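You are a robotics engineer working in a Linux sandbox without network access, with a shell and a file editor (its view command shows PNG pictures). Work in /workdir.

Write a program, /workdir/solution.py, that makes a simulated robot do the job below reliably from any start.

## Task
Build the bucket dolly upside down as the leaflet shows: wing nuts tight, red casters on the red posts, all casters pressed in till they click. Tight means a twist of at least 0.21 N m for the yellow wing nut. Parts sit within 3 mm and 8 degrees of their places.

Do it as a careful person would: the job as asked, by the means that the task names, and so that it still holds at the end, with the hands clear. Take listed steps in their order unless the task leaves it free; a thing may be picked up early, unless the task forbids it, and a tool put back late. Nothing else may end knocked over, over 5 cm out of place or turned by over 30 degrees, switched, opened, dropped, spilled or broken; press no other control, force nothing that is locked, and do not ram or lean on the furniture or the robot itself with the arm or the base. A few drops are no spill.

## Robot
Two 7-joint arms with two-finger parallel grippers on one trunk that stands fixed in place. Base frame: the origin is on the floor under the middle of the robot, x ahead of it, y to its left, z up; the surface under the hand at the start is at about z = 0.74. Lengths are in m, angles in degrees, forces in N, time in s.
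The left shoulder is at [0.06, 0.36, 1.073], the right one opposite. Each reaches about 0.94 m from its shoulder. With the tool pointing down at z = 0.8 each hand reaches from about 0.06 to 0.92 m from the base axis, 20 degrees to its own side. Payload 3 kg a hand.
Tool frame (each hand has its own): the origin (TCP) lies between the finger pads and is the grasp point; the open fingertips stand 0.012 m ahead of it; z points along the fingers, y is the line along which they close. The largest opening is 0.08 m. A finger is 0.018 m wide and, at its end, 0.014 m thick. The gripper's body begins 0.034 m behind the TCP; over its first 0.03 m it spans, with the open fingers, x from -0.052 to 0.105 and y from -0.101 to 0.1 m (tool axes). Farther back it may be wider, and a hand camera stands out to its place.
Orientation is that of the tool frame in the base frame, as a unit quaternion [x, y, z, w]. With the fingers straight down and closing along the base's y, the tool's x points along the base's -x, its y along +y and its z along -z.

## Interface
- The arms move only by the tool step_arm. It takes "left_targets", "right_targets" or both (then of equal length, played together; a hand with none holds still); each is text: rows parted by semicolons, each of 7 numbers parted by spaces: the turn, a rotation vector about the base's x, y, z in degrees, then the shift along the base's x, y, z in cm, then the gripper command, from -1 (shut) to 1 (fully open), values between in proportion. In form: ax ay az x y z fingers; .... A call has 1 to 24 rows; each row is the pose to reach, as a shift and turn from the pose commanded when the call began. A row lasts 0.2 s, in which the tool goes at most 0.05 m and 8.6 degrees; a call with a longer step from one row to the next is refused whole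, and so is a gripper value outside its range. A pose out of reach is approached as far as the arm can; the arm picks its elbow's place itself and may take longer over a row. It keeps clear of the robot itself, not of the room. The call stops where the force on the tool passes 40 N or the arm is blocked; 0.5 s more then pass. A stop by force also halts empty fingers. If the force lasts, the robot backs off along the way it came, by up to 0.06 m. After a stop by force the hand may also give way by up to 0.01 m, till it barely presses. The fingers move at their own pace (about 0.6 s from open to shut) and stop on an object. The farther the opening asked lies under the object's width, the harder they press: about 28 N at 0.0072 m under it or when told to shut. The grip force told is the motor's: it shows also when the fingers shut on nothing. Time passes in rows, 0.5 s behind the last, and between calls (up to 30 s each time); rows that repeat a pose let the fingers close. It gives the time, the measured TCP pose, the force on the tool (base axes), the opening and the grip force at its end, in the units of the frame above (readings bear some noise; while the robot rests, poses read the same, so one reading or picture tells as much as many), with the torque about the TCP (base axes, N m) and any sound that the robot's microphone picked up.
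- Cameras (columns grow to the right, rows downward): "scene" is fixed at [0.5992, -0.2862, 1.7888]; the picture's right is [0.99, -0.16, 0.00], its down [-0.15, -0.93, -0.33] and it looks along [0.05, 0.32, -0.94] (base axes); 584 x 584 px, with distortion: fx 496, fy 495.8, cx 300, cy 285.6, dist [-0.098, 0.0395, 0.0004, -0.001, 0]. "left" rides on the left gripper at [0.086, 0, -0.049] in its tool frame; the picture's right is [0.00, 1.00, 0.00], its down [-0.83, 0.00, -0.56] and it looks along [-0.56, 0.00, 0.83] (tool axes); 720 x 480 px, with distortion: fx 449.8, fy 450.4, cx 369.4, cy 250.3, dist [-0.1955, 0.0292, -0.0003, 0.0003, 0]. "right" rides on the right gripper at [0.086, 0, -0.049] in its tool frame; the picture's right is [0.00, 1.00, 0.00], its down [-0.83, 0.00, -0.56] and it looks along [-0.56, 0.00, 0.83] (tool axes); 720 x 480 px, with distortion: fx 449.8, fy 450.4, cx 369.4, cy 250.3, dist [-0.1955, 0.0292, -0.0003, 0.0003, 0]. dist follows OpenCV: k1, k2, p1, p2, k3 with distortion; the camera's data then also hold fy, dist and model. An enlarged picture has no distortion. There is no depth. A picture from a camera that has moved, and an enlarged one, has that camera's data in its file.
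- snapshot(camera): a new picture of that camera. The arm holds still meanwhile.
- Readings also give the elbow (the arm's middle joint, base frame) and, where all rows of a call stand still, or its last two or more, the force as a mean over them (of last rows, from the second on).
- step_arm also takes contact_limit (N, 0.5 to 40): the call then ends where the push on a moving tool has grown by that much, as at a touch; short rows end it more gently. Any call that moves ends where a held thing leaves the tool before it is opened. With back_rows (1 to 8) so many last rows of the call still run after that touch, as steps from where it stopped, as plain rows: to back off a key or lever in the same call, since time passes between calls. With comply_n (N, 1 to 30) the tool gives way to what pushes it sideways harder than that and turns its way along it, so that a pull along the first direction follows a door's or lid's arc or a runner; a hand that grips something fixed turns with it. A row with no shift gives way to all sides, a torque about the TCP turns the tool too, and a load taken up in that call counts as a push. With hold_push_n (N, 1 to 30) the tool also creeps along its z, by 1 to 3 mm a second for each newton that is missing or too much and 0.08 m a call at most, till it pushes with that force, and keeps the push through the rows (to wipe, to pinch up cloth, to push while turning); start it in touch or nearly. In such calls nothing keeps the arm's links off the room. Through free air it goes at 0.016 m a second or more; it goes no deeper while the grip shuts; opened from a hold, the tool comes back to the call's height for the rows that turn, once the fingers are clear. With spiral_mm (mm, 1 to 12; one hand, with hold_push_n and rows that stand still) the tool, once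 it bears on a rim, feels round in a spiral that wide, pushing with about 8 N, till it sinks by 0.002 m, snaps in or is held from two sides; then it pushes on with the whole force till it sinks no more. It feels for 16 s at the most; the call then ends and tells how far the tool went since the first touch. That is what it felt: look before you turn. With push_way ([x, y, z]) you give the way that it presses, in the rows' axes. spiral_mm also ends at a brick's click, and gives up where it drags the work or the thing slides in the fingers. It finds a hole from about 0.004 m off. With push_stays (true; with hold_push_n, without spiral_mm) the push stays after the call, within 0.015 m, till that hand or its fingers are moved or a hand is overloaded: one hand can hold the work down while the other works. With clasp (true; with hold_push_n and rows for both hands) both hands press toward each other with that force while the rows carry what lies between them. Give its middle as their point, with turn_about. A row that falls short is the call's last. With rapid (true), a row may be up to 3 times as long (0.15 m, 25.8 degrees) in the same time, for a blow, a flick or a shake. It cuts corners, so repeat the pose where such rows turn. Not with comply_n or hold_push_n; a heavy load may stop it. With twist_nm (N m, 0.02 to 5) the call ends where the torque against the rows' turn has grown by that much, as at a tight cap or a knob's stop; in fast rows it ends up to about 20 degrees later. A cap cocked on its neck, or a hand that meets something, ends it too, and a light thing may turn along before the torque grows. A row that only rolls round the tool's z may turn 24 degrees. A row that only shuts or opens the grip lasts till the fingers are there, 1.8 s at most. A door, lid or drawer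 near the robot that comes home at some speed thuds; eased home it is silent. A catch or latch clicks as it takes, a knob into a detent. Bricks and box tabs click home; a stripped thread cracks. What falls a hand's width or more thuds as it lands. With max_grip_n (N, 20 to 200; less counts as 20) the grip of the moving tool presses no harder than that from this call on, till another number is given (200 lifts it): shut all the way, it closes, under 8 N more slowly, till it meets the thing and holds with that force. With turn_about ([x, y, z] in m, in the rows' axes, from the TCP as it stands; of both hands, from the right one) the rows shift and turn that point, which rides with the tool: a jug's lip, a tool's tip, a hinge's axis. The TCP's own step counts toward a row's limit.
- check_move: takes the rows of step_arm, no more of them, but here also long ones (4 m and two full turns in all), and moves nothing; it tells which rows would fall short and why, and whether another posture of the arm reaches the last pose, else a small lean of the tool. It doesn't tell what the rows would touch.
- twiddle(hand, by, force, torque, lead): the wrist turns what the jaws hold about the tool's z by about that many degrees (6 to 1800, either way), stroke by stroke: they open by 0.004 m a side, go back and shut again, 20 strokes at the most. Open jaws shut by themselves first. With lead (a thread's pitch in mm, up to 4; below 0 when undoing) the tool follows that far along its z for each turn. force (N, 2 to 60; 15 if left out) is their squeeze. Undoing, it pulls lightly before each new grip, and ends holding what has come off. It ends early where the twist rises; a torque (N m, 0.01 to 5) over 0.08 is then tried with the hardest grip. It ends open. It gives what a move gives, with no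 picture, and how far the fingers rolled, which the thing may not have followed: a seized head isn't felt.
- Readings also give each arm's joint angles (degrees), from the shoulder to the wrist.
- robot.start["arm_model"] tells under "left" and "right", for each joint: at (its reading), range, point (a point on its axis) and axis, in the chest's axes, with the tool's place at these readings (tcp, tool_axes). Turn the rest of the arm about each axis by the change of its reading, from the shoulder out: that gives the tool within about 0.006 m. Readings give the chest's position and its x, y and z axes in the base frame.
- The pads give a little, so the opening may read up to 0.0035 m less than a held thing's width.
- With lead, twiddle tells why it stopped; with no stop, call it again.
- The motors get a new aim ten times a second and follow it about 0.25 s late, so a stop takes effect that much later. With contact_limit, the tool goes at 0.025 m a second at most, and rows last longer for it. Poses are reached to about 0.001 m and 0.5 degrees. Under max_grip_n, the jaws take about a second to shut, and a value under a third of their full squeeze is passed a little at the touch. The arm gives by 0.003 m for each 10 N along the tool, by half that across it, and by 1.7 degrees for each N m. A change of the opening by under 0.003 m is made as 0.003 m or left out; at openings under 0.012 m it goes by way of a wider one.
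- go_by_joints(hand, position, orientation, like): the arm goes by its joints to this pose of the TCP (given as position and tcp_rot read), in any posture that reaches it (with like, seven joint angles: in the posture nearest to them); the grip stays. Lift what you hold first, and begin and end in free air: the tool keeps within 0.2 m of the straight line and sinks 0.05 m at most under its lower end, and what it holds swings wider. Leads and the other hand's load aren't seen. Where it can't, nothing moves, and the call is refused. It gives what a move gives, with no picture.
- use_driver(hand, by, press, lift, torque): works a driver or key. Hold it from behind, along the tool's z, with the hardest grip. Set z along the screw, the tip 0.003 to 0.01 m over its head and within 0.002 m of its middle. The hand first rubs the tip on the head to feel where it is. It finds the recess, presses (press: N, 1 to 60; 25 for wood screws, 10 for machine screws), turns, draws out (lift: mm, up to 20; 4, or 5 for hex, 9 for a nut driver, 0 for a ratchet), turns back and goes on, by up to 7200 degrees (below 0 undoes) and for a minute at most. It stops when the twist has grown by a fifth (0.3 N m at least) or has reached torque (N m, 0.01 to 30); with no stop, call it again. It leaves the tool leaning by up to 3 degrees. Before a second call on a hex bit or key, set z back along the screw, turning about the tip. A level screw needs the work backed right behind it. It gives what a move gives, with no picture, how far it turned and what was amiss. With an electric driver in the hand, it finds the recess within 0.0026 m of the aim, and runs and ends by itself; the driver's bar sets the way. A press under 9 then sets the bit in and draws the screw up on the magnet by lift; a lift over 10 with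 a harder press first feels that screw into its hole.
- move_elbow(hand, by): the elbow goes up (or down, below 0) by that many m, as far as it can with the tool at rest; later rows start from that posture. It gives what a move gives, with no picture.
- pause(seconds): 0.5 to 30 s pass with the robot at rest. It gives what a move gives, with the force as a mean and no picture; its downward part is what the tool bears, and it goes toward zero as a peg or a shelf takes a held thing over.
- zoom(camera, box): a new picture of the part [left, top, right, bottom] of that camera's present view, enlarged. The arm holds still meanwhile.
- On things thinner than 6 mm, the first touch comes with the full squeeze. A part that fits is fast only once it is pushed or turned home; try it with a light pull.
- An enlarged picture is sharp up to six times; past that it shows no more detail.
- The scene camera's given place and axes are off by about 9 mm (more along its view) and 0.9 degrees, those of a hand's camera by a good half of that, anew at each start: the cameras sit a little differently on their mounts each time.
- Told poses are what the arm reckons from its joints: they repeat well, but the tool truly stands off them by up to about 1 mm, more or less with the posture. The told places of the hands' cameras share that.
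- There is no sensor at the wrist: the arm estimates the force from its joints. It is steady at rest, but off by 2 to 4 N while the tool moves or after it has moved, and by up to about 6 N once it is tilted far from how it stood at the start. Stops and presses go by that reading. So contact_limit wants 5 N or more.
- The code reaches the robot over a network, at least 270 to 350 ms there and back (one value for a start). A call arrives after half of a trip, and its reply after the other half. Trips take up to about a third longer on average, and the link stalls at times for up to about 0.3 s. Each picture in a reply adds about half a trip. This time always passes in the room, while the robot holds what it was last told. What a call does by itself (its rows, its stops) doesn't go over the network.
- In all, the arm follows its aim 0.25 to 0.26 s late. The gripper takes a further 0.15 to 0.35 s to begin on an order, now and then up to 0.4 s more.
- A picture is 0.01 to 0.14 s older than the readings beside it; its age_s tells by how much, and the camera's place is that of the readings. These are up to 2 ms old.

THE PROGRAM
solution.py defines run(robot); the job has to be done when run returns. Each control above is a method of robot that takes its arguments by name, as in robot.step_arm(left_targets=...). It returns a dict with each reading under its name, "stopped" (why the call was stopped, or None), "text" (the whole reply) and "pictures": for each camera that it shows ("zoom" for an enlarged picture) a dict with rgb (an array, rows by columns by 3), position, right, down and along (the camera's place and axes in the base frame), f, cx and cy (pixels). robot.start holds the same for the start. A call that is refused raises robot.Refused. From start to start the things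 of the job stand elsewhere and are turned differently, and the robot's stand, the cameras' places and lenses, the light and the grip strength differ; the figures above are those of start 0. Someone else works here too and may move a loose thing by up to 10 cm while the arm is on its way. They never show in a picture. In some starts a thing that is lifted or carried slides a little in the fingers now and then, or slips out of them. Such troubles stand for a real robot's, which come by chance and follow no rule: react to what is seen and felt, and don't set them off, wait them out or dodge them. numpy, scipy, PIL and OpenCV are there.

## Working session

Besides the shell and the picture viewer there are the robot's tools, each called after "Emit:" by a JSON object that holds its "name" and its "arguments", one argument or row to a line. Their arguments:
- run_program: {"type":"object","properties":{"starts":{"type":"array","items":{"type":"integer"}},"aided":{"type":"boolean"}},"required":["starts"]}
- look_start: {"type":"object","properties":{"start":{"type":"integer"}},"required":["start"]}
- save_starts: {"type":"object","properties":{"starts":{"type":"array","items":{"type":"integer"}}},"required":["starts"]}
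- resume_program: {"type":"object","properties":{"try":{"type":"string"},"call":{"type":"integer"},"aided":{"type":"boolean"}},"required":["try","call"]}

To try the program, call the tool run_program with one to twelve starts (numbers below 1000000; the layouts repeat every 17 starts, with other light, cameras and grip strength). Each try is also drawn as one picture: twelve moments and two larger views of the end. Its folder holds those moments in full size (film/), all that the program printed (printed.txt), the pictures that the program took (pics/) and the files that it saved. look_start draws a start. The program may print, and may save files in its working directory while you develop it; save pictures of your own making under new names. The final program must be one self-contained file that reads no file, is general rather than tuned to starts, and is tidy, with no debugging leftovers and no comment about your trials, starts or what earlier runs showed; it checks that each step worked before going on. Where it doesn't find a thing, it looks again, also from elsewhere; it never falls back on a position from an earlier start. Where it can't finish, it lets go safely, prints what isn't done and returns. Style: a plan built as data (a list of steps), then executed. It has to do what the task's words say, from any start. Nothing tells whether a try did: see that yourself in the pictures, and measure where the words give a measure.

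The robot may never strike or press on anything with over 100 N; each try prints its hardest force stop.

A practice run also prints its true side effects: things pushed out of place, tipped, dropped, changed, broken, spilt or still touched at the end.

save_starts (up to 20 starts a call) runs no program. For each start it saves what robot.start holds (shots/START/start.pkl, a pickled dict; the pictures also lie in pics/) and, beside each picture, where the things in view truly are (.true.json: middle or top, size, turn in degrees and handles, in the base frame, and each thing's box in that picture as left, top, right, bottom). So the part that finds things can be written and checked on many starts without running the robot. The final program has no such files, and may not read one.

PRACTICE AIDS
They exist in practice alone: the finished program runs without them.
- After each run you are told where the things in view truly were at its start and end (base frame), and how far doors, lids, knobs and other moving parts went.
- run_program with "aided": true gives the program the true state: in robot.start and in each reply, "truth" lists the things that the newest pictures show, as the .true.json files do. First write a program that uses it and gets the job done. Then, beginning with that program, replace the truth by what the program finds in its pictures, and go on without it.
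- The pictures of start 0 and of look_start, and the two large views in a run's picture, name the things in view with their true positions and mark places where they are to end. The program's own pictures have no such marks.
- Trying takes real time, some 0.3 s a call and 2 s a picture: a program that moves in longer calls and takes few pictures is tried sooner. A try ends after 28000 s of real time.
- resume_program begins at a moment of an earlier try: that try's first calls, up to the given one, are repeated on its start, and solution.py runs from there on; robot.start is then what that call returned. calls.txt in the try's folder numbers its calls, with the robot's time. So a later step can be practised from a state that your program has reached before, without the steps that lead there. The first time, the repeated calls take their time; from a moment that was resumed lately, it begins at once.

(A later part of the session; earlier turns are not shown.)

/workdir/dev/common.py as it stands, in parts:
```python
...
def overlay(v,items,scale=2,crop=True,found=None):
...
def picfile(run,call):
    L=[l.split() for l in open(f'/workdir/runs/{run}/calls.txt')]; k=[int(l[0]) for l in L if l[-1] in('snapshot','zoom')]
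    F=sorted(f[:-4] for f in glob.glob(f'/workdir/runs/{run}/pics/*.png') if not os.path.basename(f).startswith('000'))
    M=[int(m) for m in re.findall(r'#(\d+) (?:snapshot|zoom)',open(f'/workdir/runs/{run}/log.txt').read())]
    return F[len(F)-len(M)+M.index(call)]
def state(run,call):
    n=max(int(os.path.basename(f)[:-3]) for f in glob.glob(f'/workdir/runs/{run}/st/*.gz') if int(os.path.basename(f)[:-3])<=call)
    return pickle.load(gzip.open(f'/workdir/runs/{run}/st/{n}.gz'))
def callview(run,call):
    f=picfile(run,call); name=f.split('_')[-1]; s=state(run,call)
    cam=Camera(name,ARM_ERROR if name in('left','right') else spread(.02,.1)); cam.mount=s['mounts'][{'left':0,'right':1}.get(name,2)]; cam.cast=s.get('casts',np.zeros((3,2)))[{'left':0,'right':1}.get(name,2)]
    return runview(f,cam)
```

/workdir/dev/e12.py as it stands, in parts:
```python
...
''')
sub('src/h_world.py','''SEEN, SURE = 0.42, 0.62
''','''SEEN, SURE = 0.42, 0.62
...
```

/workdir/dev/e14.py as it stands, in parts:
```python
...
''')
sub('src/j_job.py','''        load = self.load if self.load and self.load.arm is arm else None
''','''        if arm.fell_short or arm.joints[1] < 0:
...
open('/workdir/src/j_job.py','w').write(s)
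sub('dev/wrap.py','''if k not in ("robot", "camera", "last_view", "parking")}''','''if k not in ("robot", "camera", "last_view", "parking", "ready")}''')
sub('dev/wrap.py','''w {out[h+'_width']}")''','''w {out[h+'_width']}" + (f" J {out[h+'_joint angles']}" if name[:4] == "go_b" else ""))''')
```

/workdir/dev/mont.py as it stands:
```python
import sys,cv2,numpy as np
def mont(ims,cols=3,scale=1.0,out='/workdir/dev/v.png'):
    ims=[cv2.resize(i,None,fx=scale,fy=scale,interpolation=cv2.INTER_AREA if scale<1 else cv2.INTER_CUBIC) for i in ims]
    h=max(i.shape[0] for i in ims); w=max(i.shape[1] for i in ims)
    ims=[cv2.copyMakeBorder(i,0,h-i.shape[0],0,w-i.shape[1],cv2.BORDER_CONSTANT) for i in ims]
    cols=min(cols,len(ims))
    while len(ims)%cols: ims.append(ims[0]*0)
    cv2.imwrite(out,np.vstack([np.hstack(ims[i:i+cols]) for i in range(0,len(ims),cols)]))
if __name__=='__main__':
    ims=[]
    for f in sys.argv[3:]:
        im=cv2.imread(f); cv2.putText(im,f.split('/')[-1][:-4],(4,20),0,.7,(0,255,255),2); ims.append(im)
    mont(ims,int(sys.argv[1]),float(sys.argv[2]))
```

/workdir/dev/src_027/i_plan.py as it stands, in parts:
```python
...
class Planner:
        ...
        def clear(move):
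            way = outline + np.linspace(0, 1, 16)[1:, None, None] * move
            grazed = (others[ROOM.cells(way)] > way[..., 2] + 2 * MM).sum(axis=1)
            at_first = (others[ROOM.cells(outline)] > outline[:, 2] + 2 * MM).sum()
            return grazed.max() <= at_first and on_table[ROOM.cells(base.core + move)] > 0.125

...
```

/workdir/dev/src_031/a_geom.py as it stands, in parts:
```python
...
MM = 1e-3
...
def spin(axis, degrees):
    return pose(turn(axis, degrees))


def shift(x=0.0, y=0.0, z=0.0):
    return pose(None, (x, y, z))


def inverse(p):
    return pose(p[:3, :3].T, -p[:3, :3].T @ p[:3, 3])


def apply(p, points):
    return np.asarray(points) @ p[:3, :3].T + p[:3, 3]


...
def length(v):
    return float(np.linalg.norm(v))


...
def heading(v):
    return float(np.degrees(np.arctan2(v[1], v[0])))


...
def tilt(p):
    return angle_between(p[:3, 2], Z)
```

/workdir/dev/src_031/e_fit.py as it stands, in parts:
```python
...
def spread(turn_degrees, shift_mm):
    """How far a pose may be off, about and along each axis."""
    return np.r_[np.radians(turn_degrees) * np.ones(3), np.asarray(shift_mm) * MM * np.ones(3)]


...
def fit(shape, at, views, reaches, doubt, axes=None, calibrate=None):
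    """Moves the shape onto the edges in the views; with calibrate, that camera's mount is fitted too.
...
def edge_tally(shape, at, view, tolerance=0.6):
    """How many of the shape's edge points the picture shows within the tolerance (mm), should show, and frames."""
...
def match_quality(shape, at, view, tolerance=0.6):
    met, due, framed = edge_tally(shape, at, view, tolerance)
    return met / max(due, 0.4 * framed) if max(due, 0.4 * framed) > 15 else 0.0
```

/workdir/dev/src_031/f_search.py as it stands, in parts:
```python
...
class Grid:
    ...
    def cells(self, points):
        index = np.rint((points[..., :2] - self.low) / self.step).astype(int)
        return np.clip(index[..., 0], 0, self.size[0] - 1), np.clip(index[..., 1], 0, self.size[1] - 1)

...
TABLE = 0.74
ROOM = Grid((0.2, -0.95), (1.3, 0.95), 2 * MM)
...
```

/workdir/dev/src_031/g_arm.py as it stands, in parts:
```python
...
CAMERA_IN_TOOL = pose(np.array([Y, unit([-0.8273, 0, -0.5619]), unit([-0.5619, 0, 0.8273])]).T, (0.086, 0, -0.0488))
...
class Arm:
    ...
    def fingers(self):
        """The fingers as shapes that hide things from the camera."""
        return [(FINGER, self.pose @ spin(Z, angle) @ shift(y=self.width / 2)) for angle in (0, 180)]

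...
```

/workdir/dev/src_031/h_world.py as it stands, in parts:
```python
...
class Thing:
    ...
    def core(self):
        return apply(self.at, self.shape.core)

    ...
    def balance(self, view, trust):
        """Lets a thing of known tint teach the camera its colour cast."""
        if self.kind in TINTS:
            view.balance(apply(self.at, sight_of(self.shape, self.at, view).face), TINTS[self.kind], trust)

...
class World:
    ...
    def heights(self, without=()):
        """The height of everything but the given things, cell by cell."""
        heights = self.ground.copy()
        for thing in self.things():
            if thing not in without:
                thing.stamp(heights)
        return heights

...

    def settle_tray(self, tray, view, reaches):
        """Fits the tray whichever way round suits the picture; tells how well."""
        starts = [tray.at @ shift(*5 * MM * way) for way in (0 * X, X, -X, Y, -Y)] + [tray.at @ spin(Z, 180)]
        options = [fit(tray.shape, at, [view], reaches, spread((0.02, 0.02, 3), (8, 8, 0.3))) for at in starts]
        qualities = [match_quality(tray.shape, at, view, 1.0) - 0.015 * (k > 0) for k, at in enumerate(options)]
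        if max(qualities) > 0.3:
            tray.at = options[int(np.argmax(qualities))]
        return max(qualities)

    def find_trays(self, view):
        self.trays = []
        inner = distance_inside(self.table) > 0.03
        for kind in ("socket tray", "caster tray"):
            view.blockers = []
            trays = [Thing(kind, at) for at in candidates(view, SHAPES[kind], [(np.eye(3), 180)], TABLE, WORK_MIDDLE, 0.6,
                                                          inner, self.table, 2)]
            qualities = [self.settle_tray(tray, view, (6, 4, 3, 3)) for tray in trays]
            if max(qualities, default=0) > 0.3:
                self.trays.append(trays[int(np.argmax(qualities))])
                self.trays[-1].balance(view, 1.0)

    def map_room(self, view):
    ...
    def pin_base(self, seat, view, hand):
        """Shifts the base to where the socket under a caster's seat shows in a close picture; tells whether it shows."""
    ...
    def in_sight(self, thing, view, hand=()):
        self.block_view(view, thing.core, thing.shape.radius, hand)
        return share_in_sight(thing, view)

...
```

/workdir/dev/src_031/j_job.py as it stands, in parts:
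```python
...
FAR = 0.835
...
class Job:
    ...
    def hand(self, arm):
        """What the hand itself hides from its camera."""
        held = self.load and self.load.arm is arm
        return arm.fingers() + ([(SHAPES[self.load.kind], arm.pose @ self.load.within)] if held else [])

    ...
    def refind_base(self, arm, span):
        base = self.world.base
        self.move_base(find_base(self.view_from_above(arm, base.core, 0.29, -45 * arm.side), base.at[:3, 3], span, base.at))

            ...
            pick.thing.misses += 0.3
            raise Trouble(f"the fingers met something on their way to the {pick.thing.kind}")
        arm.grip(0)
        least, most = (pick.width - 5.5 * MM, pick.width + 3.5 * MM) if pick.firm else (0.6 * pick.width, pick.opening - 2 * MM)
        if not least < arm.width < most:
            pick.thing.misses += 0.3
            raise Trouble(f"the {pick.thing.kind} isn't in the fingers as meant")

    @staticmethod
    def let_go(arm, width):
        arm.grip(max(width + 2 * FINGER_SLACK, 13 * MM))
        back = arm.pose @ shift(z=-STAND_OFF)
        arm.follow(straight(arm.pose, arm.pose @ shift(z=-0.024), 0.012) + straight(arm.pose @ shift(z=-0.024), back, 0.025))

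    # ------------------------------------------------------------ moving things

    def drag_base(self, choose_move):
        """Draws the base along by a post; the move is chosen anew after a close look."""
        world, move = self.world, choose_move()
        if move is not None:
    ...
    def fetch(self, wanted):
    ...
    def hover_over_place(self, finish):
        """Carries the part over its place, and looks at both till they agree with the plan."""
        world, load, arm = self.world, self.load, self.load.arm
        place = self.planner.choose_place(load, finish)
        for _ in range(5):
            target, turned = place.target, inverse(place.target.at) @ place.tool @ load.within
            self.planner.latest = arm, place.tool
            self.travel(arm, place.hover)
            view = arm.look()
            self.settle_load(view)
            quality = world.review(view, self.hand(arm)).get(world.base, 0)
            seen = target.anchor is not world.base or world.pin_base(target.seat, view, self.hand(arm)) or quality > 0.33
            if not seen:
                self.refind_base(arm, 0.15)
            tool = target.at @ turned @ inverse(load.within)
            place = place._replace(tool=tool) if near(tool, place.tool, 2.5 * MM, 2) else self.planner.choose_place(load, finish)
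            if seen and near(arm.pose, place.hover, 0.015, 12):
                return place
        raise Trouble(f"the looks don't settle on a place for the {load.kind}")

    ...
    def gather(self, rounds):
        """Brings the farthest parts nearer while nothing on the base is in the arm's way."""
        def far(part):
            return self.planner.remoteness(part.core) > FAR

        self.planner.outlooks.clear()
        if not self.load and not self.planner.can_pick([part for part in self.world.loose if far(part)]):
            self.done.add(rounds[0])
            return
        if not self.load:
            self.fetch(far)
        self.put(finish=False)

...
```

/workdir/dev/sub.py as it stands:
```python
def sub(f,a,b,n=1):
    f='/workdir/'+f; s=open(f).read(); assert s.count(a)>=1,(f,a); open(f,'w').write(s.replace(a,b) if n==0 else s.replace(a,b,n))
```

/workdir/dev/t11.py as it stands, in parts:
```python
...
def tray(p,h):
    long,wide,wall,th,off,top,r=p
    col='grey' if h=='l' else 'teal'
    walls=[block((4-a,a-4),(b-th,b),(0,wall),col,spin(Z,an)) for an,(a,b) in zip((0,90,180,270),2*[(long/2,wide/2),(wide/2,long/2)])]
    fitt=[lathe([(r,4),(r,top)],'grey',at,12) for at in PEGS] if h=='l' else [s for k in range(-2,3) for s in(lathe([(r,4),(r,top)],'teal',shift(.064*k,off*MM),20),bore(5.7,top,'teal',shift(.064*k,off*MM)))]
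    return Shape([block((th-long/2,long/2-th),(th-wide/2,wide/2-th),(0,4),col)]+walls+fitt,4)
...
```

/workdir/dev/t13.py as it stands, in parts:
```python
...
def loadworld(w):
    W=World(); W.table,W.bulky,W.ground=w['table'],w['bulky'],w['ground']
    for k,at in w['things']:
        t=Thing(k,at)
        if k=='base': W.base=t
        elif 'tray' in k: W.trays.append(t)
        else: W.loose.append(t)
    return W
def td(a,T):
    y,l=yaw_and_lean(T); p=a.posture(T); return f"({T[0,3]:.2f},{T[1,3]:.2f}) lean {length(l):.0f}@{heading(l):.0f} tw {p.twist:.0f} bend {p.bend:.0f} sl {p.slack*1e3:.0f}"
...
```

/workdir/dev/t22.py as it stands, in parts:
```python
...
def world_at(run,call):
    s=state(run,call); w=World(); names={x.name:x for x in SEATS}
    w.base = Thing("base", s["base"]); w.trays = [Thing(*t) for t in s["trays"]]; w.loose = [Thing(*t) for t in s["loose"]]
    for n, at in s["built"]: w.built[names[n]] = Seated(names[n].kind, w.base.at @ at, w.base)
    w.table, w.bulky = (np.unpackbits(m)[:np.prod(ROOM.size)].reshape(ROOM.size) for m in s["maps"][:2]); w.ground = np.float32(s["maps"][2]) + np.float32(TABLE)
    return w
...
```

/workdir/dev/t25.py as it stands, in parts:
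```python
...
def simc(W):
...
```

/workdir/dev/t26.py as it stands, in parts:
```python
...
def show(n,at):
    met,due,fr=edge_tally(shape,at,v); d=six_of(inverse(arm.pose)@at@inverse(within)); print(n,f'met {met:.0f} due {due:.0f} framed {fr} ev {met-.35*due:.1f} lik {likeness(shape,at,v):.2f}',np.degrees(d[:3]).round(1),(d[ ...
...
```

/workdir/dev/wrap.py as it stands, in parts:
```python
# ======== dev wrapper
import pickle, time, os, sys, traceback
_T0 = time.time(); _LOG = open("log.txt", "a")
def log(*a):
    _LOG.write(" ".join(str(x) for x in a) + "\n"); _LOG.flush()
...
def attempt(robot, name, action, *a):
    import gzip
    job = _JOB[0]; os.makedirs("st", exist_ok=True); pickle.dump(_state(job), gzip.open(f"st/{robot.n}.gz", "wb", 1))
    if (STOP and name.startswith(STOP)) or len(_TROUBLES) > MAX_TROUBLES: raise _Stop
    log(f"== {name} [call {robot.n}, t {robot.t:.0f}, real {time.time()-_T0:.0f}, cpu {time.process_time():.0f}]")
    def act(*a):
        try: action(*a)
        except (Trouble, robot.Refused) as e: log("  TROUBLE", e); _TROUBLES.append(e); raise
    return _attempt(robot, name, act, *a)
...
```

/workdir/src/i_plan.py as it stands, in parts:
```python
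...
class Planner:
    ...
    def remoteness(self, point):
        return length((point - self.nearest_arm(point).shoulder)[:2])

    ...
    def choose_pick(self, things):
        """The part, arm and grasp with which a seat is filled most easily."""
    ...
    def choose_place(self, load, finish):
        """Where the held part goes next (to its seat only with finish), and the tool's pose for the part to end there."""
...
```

```bash
cd /workdir; f() { n=$(grep -n "TROUBLE $2" runs/032_start$1/log.txt | head -1 | cut -d: -f1); echo "--- $1"; sed -n $((n-$3)),$((n+$4))p runs/032_start$1/log.txt | grep -v "zoom" | cut -c1-190; }; f 213 "the part" 8 30;  f 215 "the red" 8 16
```

```text
--- 213
== bring far parts nearer [call 31, t 66, real 157, cpu 23]
  pick red caster c15.8 w50/56 r (0.897,-0.331,0.767) lean 21@-23 tw -100 bend 37 sl 17 part [865.6, -311.1, 758.4] yaw 38.0 tilt 89.2 [8s]
  pick red caster c15.8 w50/56 r (0.897,-0.331,0.767) lean 21@-23 tw -100 bend 37 sl 17 part [865.6, -311.1, 758.4] yaw 38.0 tilt 89.2 [1s]
    #32 go_b r 1 {'hand': 'right', 'like': [0.0, 14.0, 0.0, 108.0, 0.0, 58.0, -45.0]}   p [0.68, -0.3602, 1.0309] yaw 45.2 F [-0.1, 0.8, -1.7] Tz 0.01 w 0.08 J [-1.1, 14.3, 1.2, 105.7, -0.5,
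    #34 snapshot {'camera': 'right'}
  review red cast:0.39 grey cas:0.83 | base [752.1, -86.8, 739.7] yaw -91.5 tilt 0.0 [1s]
  seek red caster 1 [[894.0, -331.0, 766.0, 90]] [1s]
  seen red caster q 0.89 [861.7, -310.7, 765.6] yaw 37.7 tilt 89.8  hand yaw 157.7
  TROUBLE the part is no longer there
== get clear [call 34, t 99, real 219, cpu 34]
== find the parts [call 36, t 104, real 225, cpu 34]
    #39 snapshot {'camera': 'scene'}
== bring far parts nearer [call 42, t 111, real 264, cpu 41]
  pick red caster c14.8 w10/16 r (0.849,-0.293,0.769) lean 10@-54 tw -70 bend 51 sl 25 part [862.3, -310.6, 765.0] yaw 38.0 tilt 89.7 [3s]
  pick red caster c14.8 w10/16 r (0.849,-0.293,0.769) lean 10@-54 tw -70 bend 51 sl 25 part [862.3, -310.6, 765.0] yaw 38.0 tilt 89.7 [1s]
    #43 go_b r 1 {'hand': 'right', 'like': [0.0, 14.0, 0.0, 108.0, 0.0, 58.0, -45.0]}   p [0.6801, -0.3588, 1.03] yaw 45.0 F [-0.7, 0.7, -0.1] Tz 0.05 w 0.056 J [-1.7, 14.6, 2.0, 105.5, -0.8
    #45 snapshot {'camera': 'right'}
  review caster t:0.80 grey cas:0.75 red cast:0.90 | base [752.1, -86.7, 739.8] yaw -91.5 tilt 0.0 [1s]
  seen red caster q 0.90 [861.9, -310.5, 765.2] yaw 37.6 tilt 89.6  hand yaw 128.0
  TROUBLE the part is no longer there
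== get clear [call 45, t 129, real 296, cpu 46]
== find the parts [call 47, t 133, real 299, cpu 46]
    #50 snapshot {'camera': 'scene'}
== bring far parts nearer [call 53, t 140, real 321, cpu 52]
  pick red caster c15.0 w50/59 r (0.894,-0.331,0.769) lean 15@-34 tw 87 bend 51 sl 3 part [862.4, -310.6, 764.8] yaw 38.0 tilt 89.7 [3s]
  pick red caster c15.0 w50/59 r (0.894,-0.331,0.769) lean 15@-34 tw 87 bend 51 sl 3 part [862.4, -310.6, 764.8] yaw 38.0 tilt 89.7 [1s]
    #54 go_b r 1 {'hand': 'right', 'like': [0.0, 14.0, 0.0, 108.0, 0.0, 58.0, -45.0]}   p [0.6808, -0.3594, 1.0288] yaw 45.1 F [-0.2, -0.5, -0.5] Tz 0.18 w 0.016 J [-0.2, 14.6, 0.3, 105.6, -
    #56 snapshot {'camera': 'right'}
  review grey cas:0.63 red cast:0.88 | base [752.1, -86.8, 739.8] yaw -91.5 tilt 0.0 [1s]
  seen red caster q 0.88 [862.2, -310.6, 765.6] yaw 37.5 tilt 90.0  hand yaw -32.0
  pick red caster c13.1 w50/59 r (0.894,-0.331,0.769) lean 15@-33 tw 87 bend 51 sl 4 part [862.2, -310.6, 765.6] yaw 37.5 tilt 90.0 [0s]
    #58 step r 7 {'contact_limit': 8.0}   p [0.8935, -0.331, 0.7692] yaw -32.4 F [-0.6, 0.2, 0.3] Tz 0.04 w 0.0592
    shut w 0.0489 F [-0.3, 0.0, 0.5]
--- 215
  place a free spot c12.0 r (0.643,0.198,0.763) lean 14@75 tw 5 bend 41 sl 29 t91 [3s]
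    #374 snapshot {'camera': 'right'}
  held q 0.87 turn [0.3, 0.3, 0.3] shift [-0.1, 0.1, -0.7]  joints [36.0, 66.0, 11.0, 62.0, -4.0, 41.0, -33.0]
  review  | base [673.6, -75.6, 740.4] yaw 174.3 tilt 0.0 [0s]
    #376 step r 2 {'contact_limit': 6} stopped in row 2 (right hand): the force on the tool changed by as much as was asked; the commanded pose now l  p [0.6433, 0.1999, 0.7718] yaw 75.7 F [
    #379 snapshot {'camera': 'right'}
  review socket t:0.87 red cast:0.17 | base [673.6, -75.6, 740.4] yaw 174.3 tilt 0.0 [1s]
  seek red caster 1 [] [0s]
  TROUBLE the red caster isn't where it was
== get clear [call 379, t 939, real 2185, cpu 157]
== find the parts [call 381, t 944, real 2189, cpu 157]
    #383 snapshot {'camera': 'scene'}
  seek red caster 1 [[637.0, 198.0, 759.0, 84]] [3s]
== stand the casters in the sockets, red on red [call 386, t 949, real 2223, cpu 169]
  pick grey caster c15.3 w50/56 r (0.842,-0.377,0.766) lean 7@-94 tw 9 bend 59 sl 16 part [803.2, -378.5, 758.8] yaw 70.2 tilt 88.1 [13s]
  pick grey caster c15.3 w50/56 r (0.842,-0.377,0.766) lean 7@-94 tw 9 bend 59 sl 16 part [803.2, -378.5, 758.8] yaw 70.2 tilt 88.1 [3s]
    #387 go_b r 1 {'hand': 'right', 'like': [0.0, 14.0, 0.0, 108.0, 0.0, 58.0, -45.0]}   p [0.68, -0.3614, 1.0293] yaw 44.9 F [0.3, 1.6, 0.5] Tz 0.14 w 0.0594 J [-2.2, 14.5, 2.3, 105.8, -0.9
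    #389 snapshot {'camera': 'right'}
  review caster t:0.91 grey cas:0.86 | base [673.9, -75.8, 740.3] yaw 174.2 tilt 0.0 [0s]
  seen grey caster q 0.86 [803.6, -378.3, 759.8] yaw 70.2 tilt 87.4  hand yaw 40.4
  pick grey caster c13.5 w50/56 r (0.842,-0.377,0.768) lean 7@-89 tw 9 bend 58 sl 18 part [803.6, -378.3, 759.8] yaw 70.2 tilt 87.4 [3s]
    #391 step r 7 {'contact_limit': 8.0}   p [0.8421, -0.3773, 0.7682] yaw 40.3 F [-1.1, 0.4, 0.4] Tz 0.02 w 0.0564
```

```bash
cd /workdir; n=$(grep -n "TROUBLE the red" runs/032_start215/log.txt | head -1 | cut -d: -f1); sed -n $((n-26)),$((n-8))p runs/032_start215/log.txt | cut -c1-200; cd dev; python - <<'EOF'
from t22 import *
ims=[]
for c in (374,379):
    w=world_at('032_start215',c); v=callview('032_start215',c)
    ims.append(overlay(v,[(t.shape,t.at) for t in w.trays+w.loose],1,False))
mont(ims,2,.9)
EOF
```

```text
  held q 0.89 turn [0.6, 0.2, -0.4] shift [0.2, -0.2, -0.0]  joints [-25.0, 50.0, 32.0, 86.0, 26.0, 87.0, -108.0]
  review base:0.57 socket t:0.31 | base [673.8, -76.2, 740.0] yaw 174.2 tilt 0.0 [1s]
  pin True [673.9, -76.2, 740.1] yaw 174.2 tilt 0.0
    #362 step r 6 {'contact_limit': 8.0}   p [0.6511, -0.2177, 0.856] yaw 102.5 F [-4.6, 2.3, 0.7] Tz -0.11 w 0.0491
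    #365 snapshot {'camera': 'right'}
  review base:0.68 socket t:0.38 grey cas:0.89 | base [673.6, -75.6, 740.4] yaw 174.3 tilt 0.0 [2s]
  seen grey caster q 0.89 [660.6, -209.7, 816.6] yaw -155.3 tilt 0.3  hand yaw 102.8
  sits caster 1 True [-0.5, -0.3, 1.2] yaw 30.4 tilt 0.3
== stand the casters in the sockets, red on red [call 365, t 901, real 2114, cpu 146]
  pick red caster c12.3 w50/59 r (0.869,-0.455,0.759) lean 15@-15 tw 56 bend 37 sl 29 part [831.6, -458.1, 755.2] yaw 74.8 tilt 90.0 [5s]
  pick red caster c12.3 w50/59 r (0.869,-0.455,0.759) lean 15@-15 tw 56 bend 37 sl 29 part [831.6, -458.1, 755.2] yaw 74.8 tilt 90.0 [0s]
    #367 snapshot {'camera': 'right'}
  review grey cas:0.89 red cast:0.87 | base [673.6, -75.6, 740.4] yaw 174.3 tilt 0.0 [0s]
  seen red caster q 0.87 [831.2, -458.2, 755.9] yaw 74.7 tilt 90.2  hand yaw -15.3
  pick red caster c10.9 w50/59 r (0.869,-0.455,0.760) lean 15@-15 tw 56 bend 37 sl 29 part [831.2, -458.2, 755.9] yaw 74.7 tilt 90.2 [0s]
    #369 step r 7 {'contact_limit': 8.0}   p [0.8683, -0.4552, 0.7596] yaw -15.2 F [-0.1, -1.2, -0.1] Tz 0.1 w 0.0591
    shut w 0.0494 F [-1.1, -0.6, -1.3]
  grasped w 0.0494 f 32.1 joints [1.0, 70.0, -13.0, 59.0, 14.0, 38.0, 4.0]
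  place a free spot c12.0 r (0.643,0.198,0.763) lean 14@75 tw 5 bend 41 sl 29 t91 [3s]
```

View /workdir/dev/v.png

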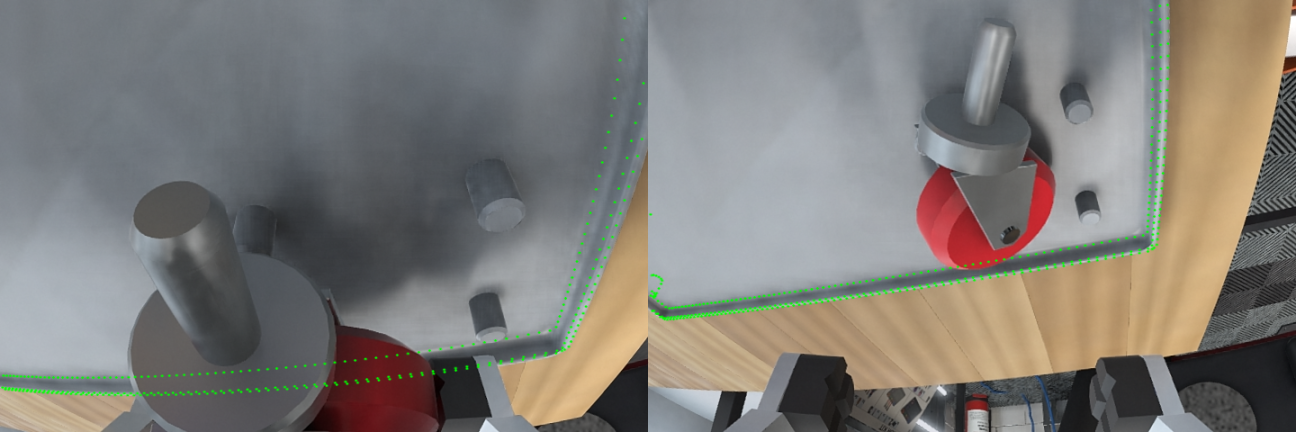

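```bash
cd /workdir/dev; cat > t37.py <<'EOF'
from common import *
for r in sorted(glob.glob('/workdir/runs/03[12]_*')):
    out={}
    for f in sorted(glob.glob(r+'/st/*.gz'),key=lambda f:int(os.path.basename(f)[:-3])):
        s=pickle.load(gzip.open(f))
        for k,at in s['trays']: out[k]=out.get(k,'')+('.' if abs(heading(at[:3,0]))<90 else 'F')
    print(r[-8:],out.get('socket tray'),out.get('caster tray'))
EOF
OMP_NUM_THREADS=1 python t37.py
```

```text
start200 .......F.......F.................... ....................................
start201 .........................F...... ................................
start202 .................................. ..................................
start203 ................F.FF.............. ..................................
start204 ....................................... .......................................
start205 ............................. FFF..........................
start206 ............................... ...............................
start207 .......................F...... ..............................
start208 ....................F................. ......................................
start209 ..............F...... .....................
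start210 ............................... ...............................
start211 .............FF.F.................. ...................................
start212 FFF...F...FF....FFFFF........FFFFFF. ....................................
start213 ..................................... .....................FF..............
start214 ................................ ................................
start215 ....................FFF..F........ ..................................
start216 ................................ ................................
start217 ..............F.............. .............................
start218 ...................F. .....................
start219 ................................ ................................
start220 .............F................. ...............................
```

```bash
cd /workdir/dev; sed -n 50,70p common.py; python - <<'EOF'
from sub import sub
sub('src/h_world.py','''        """Fits the tray whichever way round suits the picture; tells how well."""
        starts = [tray.at @ shift(*5 * MM * way) for way in (0 * X, X, -X, Y, -Y)] + [tray.at @ spin(Z, 180)]
''','''        """Fits the tray, and turns it round if its pegs or cups show better that way; tells how well it fits."""
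        def evidence(at):
            met, due, _ = edge_tally(tray.shape, at, view, 1.0)
            return met - 0.45 * due

        starts = [tray.at @ shift(*5 * MM * way) for way in (0 * X, X, -X, Y, -Y)]
''')
sub('src/h_world.py','''            tray.at = options[int(np.argmax(qualities))]
''','''            at = options[int(np.argmax(qualities))]
            tray.at = at @ spin(Z, 180) if evidence(at @ spin(Z, 180)) > evidence(at) + 2 else at
''')
EOF
cat > t38.py <<'EOF'
from t22 import *
for run in sys.argv[1:]:
    L=open(f'/workdir/runs/{run}/log.txt').read(); out={}
    for m in re.finditer(r"#(\d+) (snapshot|zoom) \{'camera': '(\w+)'",L):
        c=int(m.group(1))
        try: w=world_at(run,c)
        except Exception: continue
        v=callview(run,c); hand=[]
        if m.group(3)!='scene':
            a=Arm(Fake,m.group(3)); a.pose=v.told@inverse(CAMERA_IN_TOOL); a.width=.04; hand=a.fingers()
        for t in w.trays:
            if abs(heading(t.at[:3,0]))>90: t.at=t.at@spin(Z,180)
            if w.in_sight(t,v,hand)<.3: continue
            at=fit(t.shape,t.at,[v],(4,3,2,1.5),spread((0.02, 0.02, 3), (8, 8, 0.3)))
            if match_quality(t.shape,at,v,1.)<.3: continue
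            e=[edge_tally(t.shape,p,v,1.) for p in(at,at@spin(Z,180))]; d=(e[0][0]-.45*e[0][1])-(e[1][0]-.45*e[1][1])
            out.setdefault((t.kind,m.group(2)[0]+m.group(3)[0]),[]).append(round(d))
    print(run)
    for k,v in sorted(out.items()): print('  ',k,v)
EOF
export OMP_NUM_THREADS=1; (python t38.py 032_start212 032_start213 031_start205 > sim_a.txt &  python t38.py 032_start215 031_start203 032_start211 > sim_b.txt; wait); cat sim_a.txt sim_b.txt | sed 's/, / /g'
```

```text
def callview(run,call):
    f=picfile(run,call); name=f.split('_')[-1]; s=state(run,call)
    cam=Camera(name,ARM_ERROR if name in('left','right') else spread(.02,.1)); cam.mount=s['mounts'][{'left':0,'right':1}.get(name,2)]; cam.cast=s.get('casts',np.zeros((3,2)))[{'left':0,'right':1}.get(name,2)]
    return runview(f,cam)
032_start212
   ('caster tray' 'sl') [70 20 53 58 38 117 49 40 84 137]
   ('caster tray' 'sr') [21 106 114 62 50 111 103 53 122]
   ('caster tray' 'ss') [127 125 121 211]
   ('caster tray' 'zs') [92 146 58 137 108 249]
   ('socket tray' 'sl') [-8 8 27 -3 25 26 27 8 14 27 34 22 8 -10 15]
   ('socket tray' 'sr') [61 67 41 37 29 35]
   ('socket tray' 'ss') [29 30 51 52]
   ('socket tray' 'zs') [8 27 39 57 58 70]
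032_start213
   ('caster tray' 'sl') [16 15 -7 49 111 28 53 -4 -2 171 143]
   ('caster tray' 'sr') [151 76 64 62 86 168 80 31 126 47 78 36 94]
   ('caster tray' 'ss') [117 113 109 113 153]
   ('caster tray' 'zs') [77 167 104 164 102 166 201 232]
   ('socket tray' 'sl') [-2 29 -1 33 25 13]
   ('socket tray' 'sr') [6 36 26 37 60 24 41 27 12 21 69 19 33]
   ('socket tray' 'ss') [48 47 36 37 56]
   ('socket tray' 'zs') [38 63 28 60 28 60 44 84]
031_start205
   ('caster tray' 'sl') [-12 45 32 40 68 66 39 46]
   ('caster tray' 'sr') [23 35 106 100 17 43 94 95 34 39 136]
   ('caster tray' 'ss') [33 32 133]
   ('caster tray' 'zs') [11 41 183 193]
   ('socket tray' 'sl') [30 23 31 20 49 20 27 15 48 50]
   ('socket tray' 'sr') [-15 52 27 37 60 41 81 14]
   ('socket tray' 'ss') [40 45 57]
   ('socket tray' 'zs') [44 56 45 80]
032_start215
   ('caster tray' 'sl') [14 -2 5 55 96 38]
   ('caster tray' 'sr') [-10 98 148 79 70 98 95 23 121 97]
   ('caster tray' 'ss') [122 122 120 155 155]
   ('caster tray' 'zs') [129 175 140 184 182 181 100 121 232 127 237]
   ('socket tray' 'sl') [-15 29 22 26 16 36 36]
   ('socket tray' 'sr') [-14 -5 7 18 35 48 26 48 64 56 6 6 24 22 15 78 49 8]
   ('socket tray' 'ss') [44 44 47 51 45]
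   ('socket tray' 'zs') [30 50 36 66 51 53 39 63 48 82]
031_start203
   ('caster tray' 'sl') [3 -8 -1 38 51 83 24 55]
   ('caster tray' 'sr') [-17 -3 -18 42 66 73 82 105 175 16 49 32 101 73 78 41 122 167]
   ('caster tray' 'ss') [83 85 88 140]
   ('caster tray' 'zs') [112 129 132 24 221 214]
   ('socket tray' 'sl') [-10 29 20 32 31 24 22 19 47]
   ('socket tray' 'sr') [1 30 45 14 32 38 31 50 27 35 38 28 15 40 -10 26]
   ('socket tray' 'ss') [34 34 54 62]
   ('socket tray' 'zs') [39 49 17 67 27 85]
032_start211
   ('caster tray' 'sl') [37 34 39 64 24 37 9]
   ('caster tray' 'sr') [3 63 67 28 78 140 109 77]
   ('caster tray' 'ss') [92 100 83]
   ('caster tray' 'zs') [39 148 13 215]
   ('socket tray' 'sl') [-31 28 6 14 17 5 1 -5 28 22 22 15]
   ('socket tray' 'sr') [-41 41 7 37 26 59 37]
   ('socket tray' 'ss') [44 45 62]
   ('socket tray' 'zs') [15 46 50 80]
```

```bash
cd /workdir/dev; python - <<'EOF'
from sub import sub
sub('src/h_world.py','''    def settle_tray(self, tray, view, reaches):
        """Fits the tray, and turns it round if its pegs or cups show better that way; tells how well it fits."""
        def evidence(at):
            met, due, _ = edge_tally(tray.shape, at, view, 1.0)
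            return met - 0.45 * due

''','''    @staticmethod
    def settle_tray(tray, view, reaches):
        """Fits the tray to the picture; tells how well."""
''')
sub('src/h_world.py','''            at = options[int(np.argmax(qualities))]
            tray.at = at @ spin(Z, 180) if evidence(at @ spin(Z, 180)) > evidence(at) + 2 else at
''','''            tray.at = options[int(np.argmax(qualities))]
''')
sub('src/h_world.py','''    def find_trays(self, view):
        self.trays = []
''','''    def find_trays(self, view):
        """Finds the trays, each the way round in which its pegs or cups show."""
        def evidence(shape, at):
            met, due, _ = edge_tally(shape, at, view, 1.0)
            return met - 0.45 * due

        self.trays = []
''')
sub('src/h_world.py','''                self.trays.append(trays[int(np.argmax(qualities))])
                self.trays[-1].balance(view, 1.0)
''','''                tray = trays[int(np.argmax(qualities))]
                tray.at = max((tray.at, tray.at @ spin(Z, 180)), key=lambda at: evidence(tray.shape, at))
                tray.balance(view, 1.0)
                self.trays.append(tray)
''')
sub('src/j_job.py','''        def far(part):
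            return self.planner.remoteness(part.core) > FAR

''','''        def far(part, margin=0.0):
            return self.planner.remoteness(part.core) > FAR - margin

''')
sub('src/j_job.py','''            self.fetch(far)
''','''            self.fetch(lambda part: far(part, 6 * MM))
''')
sub('src/j_job.py','''        place = self.planner.choose_place(load, finish)
        for _ in range(5):
''','''        place, checked = self.planner.choose_place(load, finish), False
        for _ in range(5):
''')
sub('src/j_job.py','''            seen = target.anchor is not world.base or world.pin_base(target.seat, view, self.hand(arm)) or quality > 0.33
            if not seen:
                self.refind_base(arm, 0.15)
''','''            seen = (target.anchor is not world.base or world.pin_base(target.seat, view, self.hand(arm))
                    or quality > 0.33 or checked)
            if not seen:
                self.refind_base(arm, 0.15)
                checked = True
''')
sub('dev/wrap.py','''cpu {time.process_time():.0f}]")
    def act''','''cpu {time.process_time():.0f}, mb {resource.getrusage(resource.RUSAGE_SELF).ru_maxrss//1024}]")
    def act''')
sub('dev/wrap.py','import pickle, time, os, sys, traceback','import pickle, time, os, sys, traceback, resource')
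EOF
cat > t39.py <<'EOF'
from t22 import *
for run in sys.argv[1:]:
    L=open(f'/workdir/runs/{run}/log.txt').read(); out=[]
    for m in list(re.finditer(r"#(\d+) snapshot \{'camera': 'scene'",L))[1:]:
        c=int(m.group(1)); n=min(int(os.path.basename(f)[:-3]) for f in glob.glob(f'/workdir/runs/{run}/st/*.gz')+['/9999.gz'] if int(os.path.basename(f)[:-3])>=c)
        n=c if n==9999 else n
        w=world_at(run,n); v=callview(run,c); v.camera.mount=state(run,n)['mounts'][2]; old={t.kind:t.at for t in w.trays}
        w.find_trays(v); out.append(' '.join(f"{t.kind[0]}{'.' if abs(heading(t.at[:3,0]))<90 else 'F'}{length(t.at[:3,3]-old[t.kind][:3,3])*1e3:.0f}" for t in w.trays))
    print(run[-3:],' | '.join(out))
EOF
export OMP_NUM_THREADS=1; (python t39.py $(cd ../runs; ls -d 031_*) > sim_a.txt &  python t39.py $(cd ../runs; ls -d 032_*) > sim_b.txt; wait); cat sim_a.txt sim_b.txt
```

```text
200 s.1 c.5 | s.2 c.0 | s.2 c.0 | s.2 c.0
201 s.1 c.1 | s.1 c.0
202 s.1 c.1 | s.0 c.1 | s.0 c.0
203 s.1 c.0 | s.1 c.5 | s.1 c.1
204 s.1 c.0 | s.1 c.4 | s.3 c.4 | s.2 c.1 | s.2 c.0
205 s.0 c.1 | s.1 c.1
206 s.1 c.1 | s.1 c.4
207 s.2 c.1 | s.1 c.0
208 s.6 c.0 | s.3 c.0 | s.3 c.0 | s.4 c.1 | s.1 c.0
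209 s.0 c.0
210 s.1 c.0 | s.0 c.0
211 s.1 c.1 | s.2 c.0
212 s.1 c.0 | s.1 c.0 | s.2 c.0
213 s.1 c.0 | s.1 c.0 | s.1 c.0 | s.1 c.0
214 s.3 c.0 | s.0 c.0
215 s.1 c.0 | s.2 c.0 | s.1 c.0 | s.1 c.0
216 s.1 c.0 | s.0 c.0
217 s.2 c.0 | s.3 c.0
218 s.2 c.0
219 s.1 c.0 | s.1 c.0 | s.1 c.0
220 s.3 c.1 | s.1 c.1
```

```bash
cd /workdir/dev; cat t13.py | head -30; sed -n 30,50p t25.py; cat t18.py | head -20; ls world*.pkl | wc -l
```

```text
from common import *
class Fake:
    start={f'{h}_{k}':v for h in('left','right') for k,v in dict(tcp_rot=[0,1,0,0],position=[.6,0,1],width=.08,gripper_force=0,ft_force=[0,0,0]).items()}
    for h in('left','right'): start[h+'_joint angles']=[0]*7
def loadworld(w):
    W=World(); W.table,W.bulky,W.ground=w['table'],w['bulky'],w['ground']
    for k,at in w['things']:
        t=Thing(k,at)
        if k=='base': W.base=t
        elif 'tray' in k: W.trays.append(t)
        else: W.loose.append(t)
    return W
def td(a,T):
    y,l=yaw_and_lean(T); p=a.posture(T); return f"({T[0,3]:.2f},{T[1,3]:.2f}) lean {length(l):.0f}@{heading(l):.0f} tw {p.twist:.0f} bend {p.bend:.0f} sl {p.slack*1e3:.0f}"
def simulate(W,verbose=True):
    arms=[Arm(Fake,'left'),Arm(Fake,'right')]
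    for a in arms: a.pose=a.parking
    P=Planner(W,arms); m=P.base_shift(); print('shift',m,desc(W.base.at)); n=0; noroute=0
    if m is not None: p=P.choose_handle(m); print('  handle',p.arm.name,td(p.arm,p.tool),round(p.cost,1))
    if m is not None: W.base.at=shift(*m)@W.base.at
    def trav(a,g,w,load):
        nonlocal noroute
        for o in arms:
            if o is not a: o.pose=o.parking
        r=P.route(a,g,w,load); a.pose=g
        if r is None: noroute+=1; print('     NO ROUTE')
        return len(r or [])
    for seats in([],BRACE_SEATS,NUT_SEATS,SOCKET_SEATS,CASTER_SEATS):
        if seats is SOCKET_SEATS: print('  turn',[(r[0].name,round(r[2]-r[1])) for r in(P.turning_room(W.built[s],W.built[s].at[:3,3]+.02*Z,.038) for s in NUT_SEATS)])
        for _ in range(14):
    return out,n,[s.name for s in CASTER_SEATS if s not in W.built]
if __name__=='__main__':
    for s in sys.argv[1:]:
        t=time.time(); out,n,left=simc(loadworld(pickle.load(open(f'/workdir/dev/world{s}.pkl','rb'))))
        print('start',s,'moves',n,'left',left,f'{time.time()-t:.0f}s'); print('\n'.join(out),flush=True)
from common import *
S=pickle.load(open('/workdir/shots/0/start.pkl','rb'))
class Fake:
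    start={f'{h}_{k}':v for h in('left','right') for k,v in dict(tcp_rot=[0,1,0,0],position=[.6,0,1],width=.08,gripper_force=0,ft_force=[0,0,0]).items()}
    for h in('left','right'): start[h+'_joint angles']=[0]*7
A={h[0]:Arm(Fake,h) for h in('left','right')}; M={h[0]:S['arm_model'][h] for h in('left','right')}
def swivel(h,q):
    J,T=fk(M[h],q); s=J[0][0]; e=J[3][0]; w=J[4][0]; a=unit(w-s); up=unit(Z-a[2]*a); side=np.cross(a,up); d=e-s
    return np.degrees(np.arctan2(d@side,d@up)),J,T
if __name__=='__main__':
  for run in sys.argv[1:]:
    h=None
    for l in open(f'/workdir/runs/{run}/log.txt'):
        m=re.match(r'\s+(pick|place) .* ([lr]) \(',l)
        if m: h=m[2]
        m=re.search(r'joints (\[.*\])',l)
        if m:
            q=json.loads(m[1]); sw,J,T=swivel(h,q); p=A[h].posture(T); y,le=yaw_and_lean(T)
            rel=wrapped(heading(le)-heading(T[:3,3]-A[h].shoulder))
            print(h,f"lean {length(le):3.0f} rel {rel:5.0f} tw {p.twist:5.0f} sl {p.slack*1e3:4.0f} swivel {sw:5.0f} hinge err {angle_between(J[5][1],p.hinge):4.0f} hz {J[5][1][2]:5.2f} model {p.hinge[2]:5.2f} wrist dz {(J[4][0][2]-p.wrist[2])*1e3:4.0f}",q)
17
```

```bash
cd /workdir/dev; python - <<'EOF'
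from t13 import *
for s in range(17):
    W=loadworld(pickle.load(open(f'world{s}.pkl','rb'))); T=[t for t in W.trays if t.kind=='caster tray'][0]
    cs=sorted([c for c in W.loose if c.kind.endswith('caster')],key=lambda c:c.core[0])
    print(s,(T.at[:2,3]*1e3).round(),(W.base.at[:2,3]*1e3).round(),' '.join(f"{c.kind[0]}({(apply(c.at,c.shape.middle)-T.at[:3,3])[0]*1e3:.0f},{(apply(c.at,c.shape.middle)-T.at[:3,3])[1]*1e3:.0f},t{tilt(c.at):.0f})" for c in cs))
EOF
```

```text
0 [ 729. -244.] [738. -18.] g(-127,-4,t0) g(-3,-27,t86) r(78,-100,t91) g(104,-5,t90) r(189,-31,t81)
1 [ 731. -299.] [673. -45.] g(-125,14,t51) r(-23,-81,t78) g(-0,-3,t0) g(64,-7,t0) r(127,-10,t0)
2 [ 776. -351.] [ 781. -102.] g(-128,6,t0) r(-52,-81,t82) g(-50,-11,t89) g(65,-40,t95) r(175,25,t100)
3 [ 730. -395.] [ 711. -136.] g(-128,-3,t0) g(-1,-31,t91) g(64,-3,t0) r(82,-102,t90) r(128,-3,t0)
4 [ 730. -395.] [ 703. -161.] g(-128,-3,t0) r(-64,-3,t0) g(52,28,t88) g(79,-37,t90) r(184,-45,t91)
5 [ 729. -345.] [726. -90.] g(-128,-3,t0) r(-58,-83,t88) g(95,9,t90) g(89,-67,t98) r(175,-15,t91)
6 [ 729. -294.] [685. -58.] g(-128,-3,t0) r(-64,-3,t0) g(6,-102,t91) g(68,-21,t86) r(151,-18,t101)
7 [ 782. -293.] [788. -44.] g(-127,-3,t0) g(-80,17,t114) r(-48,-87,t79) g(86,23,t87) r(149,-59,t118)
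8 [ 780. -195.] [794.  64.] g(-128,-4,t0) r(-47,-23,t90) g(22,-72,t89) r(71,71,t90) g(65,-5,t0)
9 [ 729. -345.] [752. -87.] g(-128,-3,t0) r(-61,-78,t84) g(44,-11,t88) g(134,-66,t100) r(154,29,t89)
10 [ 729. -394.] [ 727. -143.] g(-128,-5,t0) r(-65,-40,t91) g(81,-83,t90) g(86,30,t79) r(189,-33,t85)
11 [ 722. -347.] [661. -84.] g(-128,-6,t0) r(-48,22,t86) g(22,-89,t79) g(100,-27,t87) r(172,-52,t90)
12 [ 726. -390.] [ 730. -146.] g(-128,-3,t0) r(28,26,t81) g(96,-106,t89) r(131,40,t82) g(177,-62,t98)
13 [ 730. -295.] [801. -75.] g(-128,-4,t0) r(-65,-75,t93) g(38,-91,t85) g(71,4,t0) r(128,-3,t0)
14 [ 779. -346.] [801. -93.] g(-128,-3,t0) r(34,-32,t96) g(35,-69,t98) r(66,42,t91) g(167,76,t84)
15 [ 730. -244.] [735. -20.] g(-128,-3,t0) r(-64,-3,t0) g(25,-84,t87) g(64,-3,t0) r(171,-53,t101)
16 [ 730. -295.] [742. -58.] g(-128,-3,t0) g(-54,-86,t91) r(-37,8,t90) g(64,-3,t0) r(146,24,t95)
```

```bash
cd /workdir/dev; cat > t40.py <<'EOF'
from t25 import *
for s in sys.argv[1:]:
    W=loadworld(pickle.load(open(f'/workdir/dev/world{s}.pkl','rb'))); T=[t for t in W.trays if t.kind=='caster tray'][0]
    d=shift(x=.78-T.at[0,3])
    for t in [T]+[c for c in W.loose if c.kind.endswith('caster')]: t.at=d@t.at
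    far=max((c for c in W.loose if c.kind.endswith('caster')),key=lambda c:c.core[0]); f=f"{(apply(far.at,far.shape.middle)*1e3).round()} core {(far.core*1e3).round()}"
    t=time.time(); out,n,left=simc(W)
    print('start',s,'far',f,'moves',n,'left',left,f'{time.time()-t:.0f}s'); print('\n'.join(out),flush=True)
EOF
export OMP_NUM_THREADS=1; (timeout 560 python t40.py 0 1 3 4 5 6 9 > sim_a.txt &  timeout 560 python t40.py 10 11 12 13 15 16 > sim_b.txt; wait); grep -h "^start\|TROUBLE" sim_a.txt sim_b.txt
```

```text
start 0 far [ 969. -274.  752.] core [ 958. -290.  755.] moves 8 left [] 46s
  TROUBLE no grasp brings the red caster to its seat
  TROUBLE no grasp brings the red caster to its seat
start 1 far [ 907. -310.  792.] core [ 907. -312.  811.] moves 6 left [] 15s
start 3 far [ 908. -398.  792.] core [ 908. -400.  811.] moves 8 left [] 39s
start 4 far [ 964. -440.  753.] core [ 982. -433.  753.] moves 8 left [] 24s
start 5 far [ 955. -359.  757.] core [ 954. -340.  757.] moves 7 left ['caster 4'] 46s
  TROUBLE no grasp brings the red caster to its seat
  TROUBLE no grasp brings the red caster to its seat
  TROUBLE no grasp brings the red caster to its seat
start 6 far [ 931. -312.  765.] core [ 917. -326.  761.] moves 8 left [] 28s
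start 9 far [ 934. -317.  759.] core [ 948. -331.  759.] moves 9 left [] 48s
start 10 far [ 969. -427.  755.] core [ 954. -414.  756.] moves 7 left ['caster 4'] 53s
  TROUBLE no grasp brings the red caster to its seat
  TROUBLE no grasp brings the red caster to its seat
  TROUBLE no grasp brings the red caster to its seat
start 11 far [ 952. -399.  753.] core [ 968. -388.  753.] moves 8 left [] 34s
start 12 far [ 957. -451.  760.] core [ 957. -432.  758.] moves 10 left [] 49s
start 13 far [ 908. -298.  792.] core [ 908. -300.  811.] moves 8 left [] 25s
start 15 far [ 951. -297.  760.] core [ 956. -278.  757.] moves 7 left [] 24s
start 16 far [ 926. -272.  763.] core [ 923. -252.  761.] moves 7 left [] 28s
```

```bash
cd /workdir/dev; cat > t41.py <<'EOF'
from t25 import *
ims=[]
for s in sys.argv[1:]:
    W=loadworld(pickle.load(open(f'/workdir/dev/world{s}.pkl','rb'))); T=[t for t in W.trays if t.kind=='caster tray'][0]
    d=shift(x=.78-T.at[0,3]); cs=[c for c in W.loose if c.kind.endswith('caster')]
    for t in [T]+cs: t.at=d@t.at
    far=max(cs,key=lambda c:c.core[0]); W.loose=[far]
    h=W.heights(); x,y=ROOM.cells(far.core); im=np.uint8(np.clip((h[x-50:x+30,y-50:y+50]-TABLE)/.04*255,0,255))[::-1,::-1]
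    ims.append(cv2.applyColorMap(cv2.resize(im,None,fx=4,fy=4,interpolation=cv2.INTER_NEAREST),cv2.COLORMAP_VIRIDIS))
    arms=[Arm(Fake,'left'),Arm(Fake,'right')]
    for a in arms: a.pose=a.parking
    P=Planner(W,arms)
    for k in range(8):
        try: p=P.choose_pick([far]); print(s,'ok at',k*4,'mm nearer',round(p.cost,1),p.width,td(p.arm,p.tool)); break
        except Trouble: pass
        for t in (T,far): t.at=shift(x=-.004)@t.at
        P.outlooks.clear()
mont(ims,3,1)
EOF
OMP_NUM_THREADS=1 python t41.py 5 10 0
```

```text
5 ok at 0 mm nearer 23.5 0.06120000034570694 (0.95,-0.34) lean 37@-6 tw -121 bend 23 sl 1
10 ok at 4 mm nearer 35.7 0.06120000034570694 (0.94,-0.42) lean 53@30 tw 156 bend 29 sl 2
0 ok at 0 mm nearer 27.5 0.05000000074505806 (0.94,-0.29) lean 38@9 tw -142 bend 20 sl 2
```

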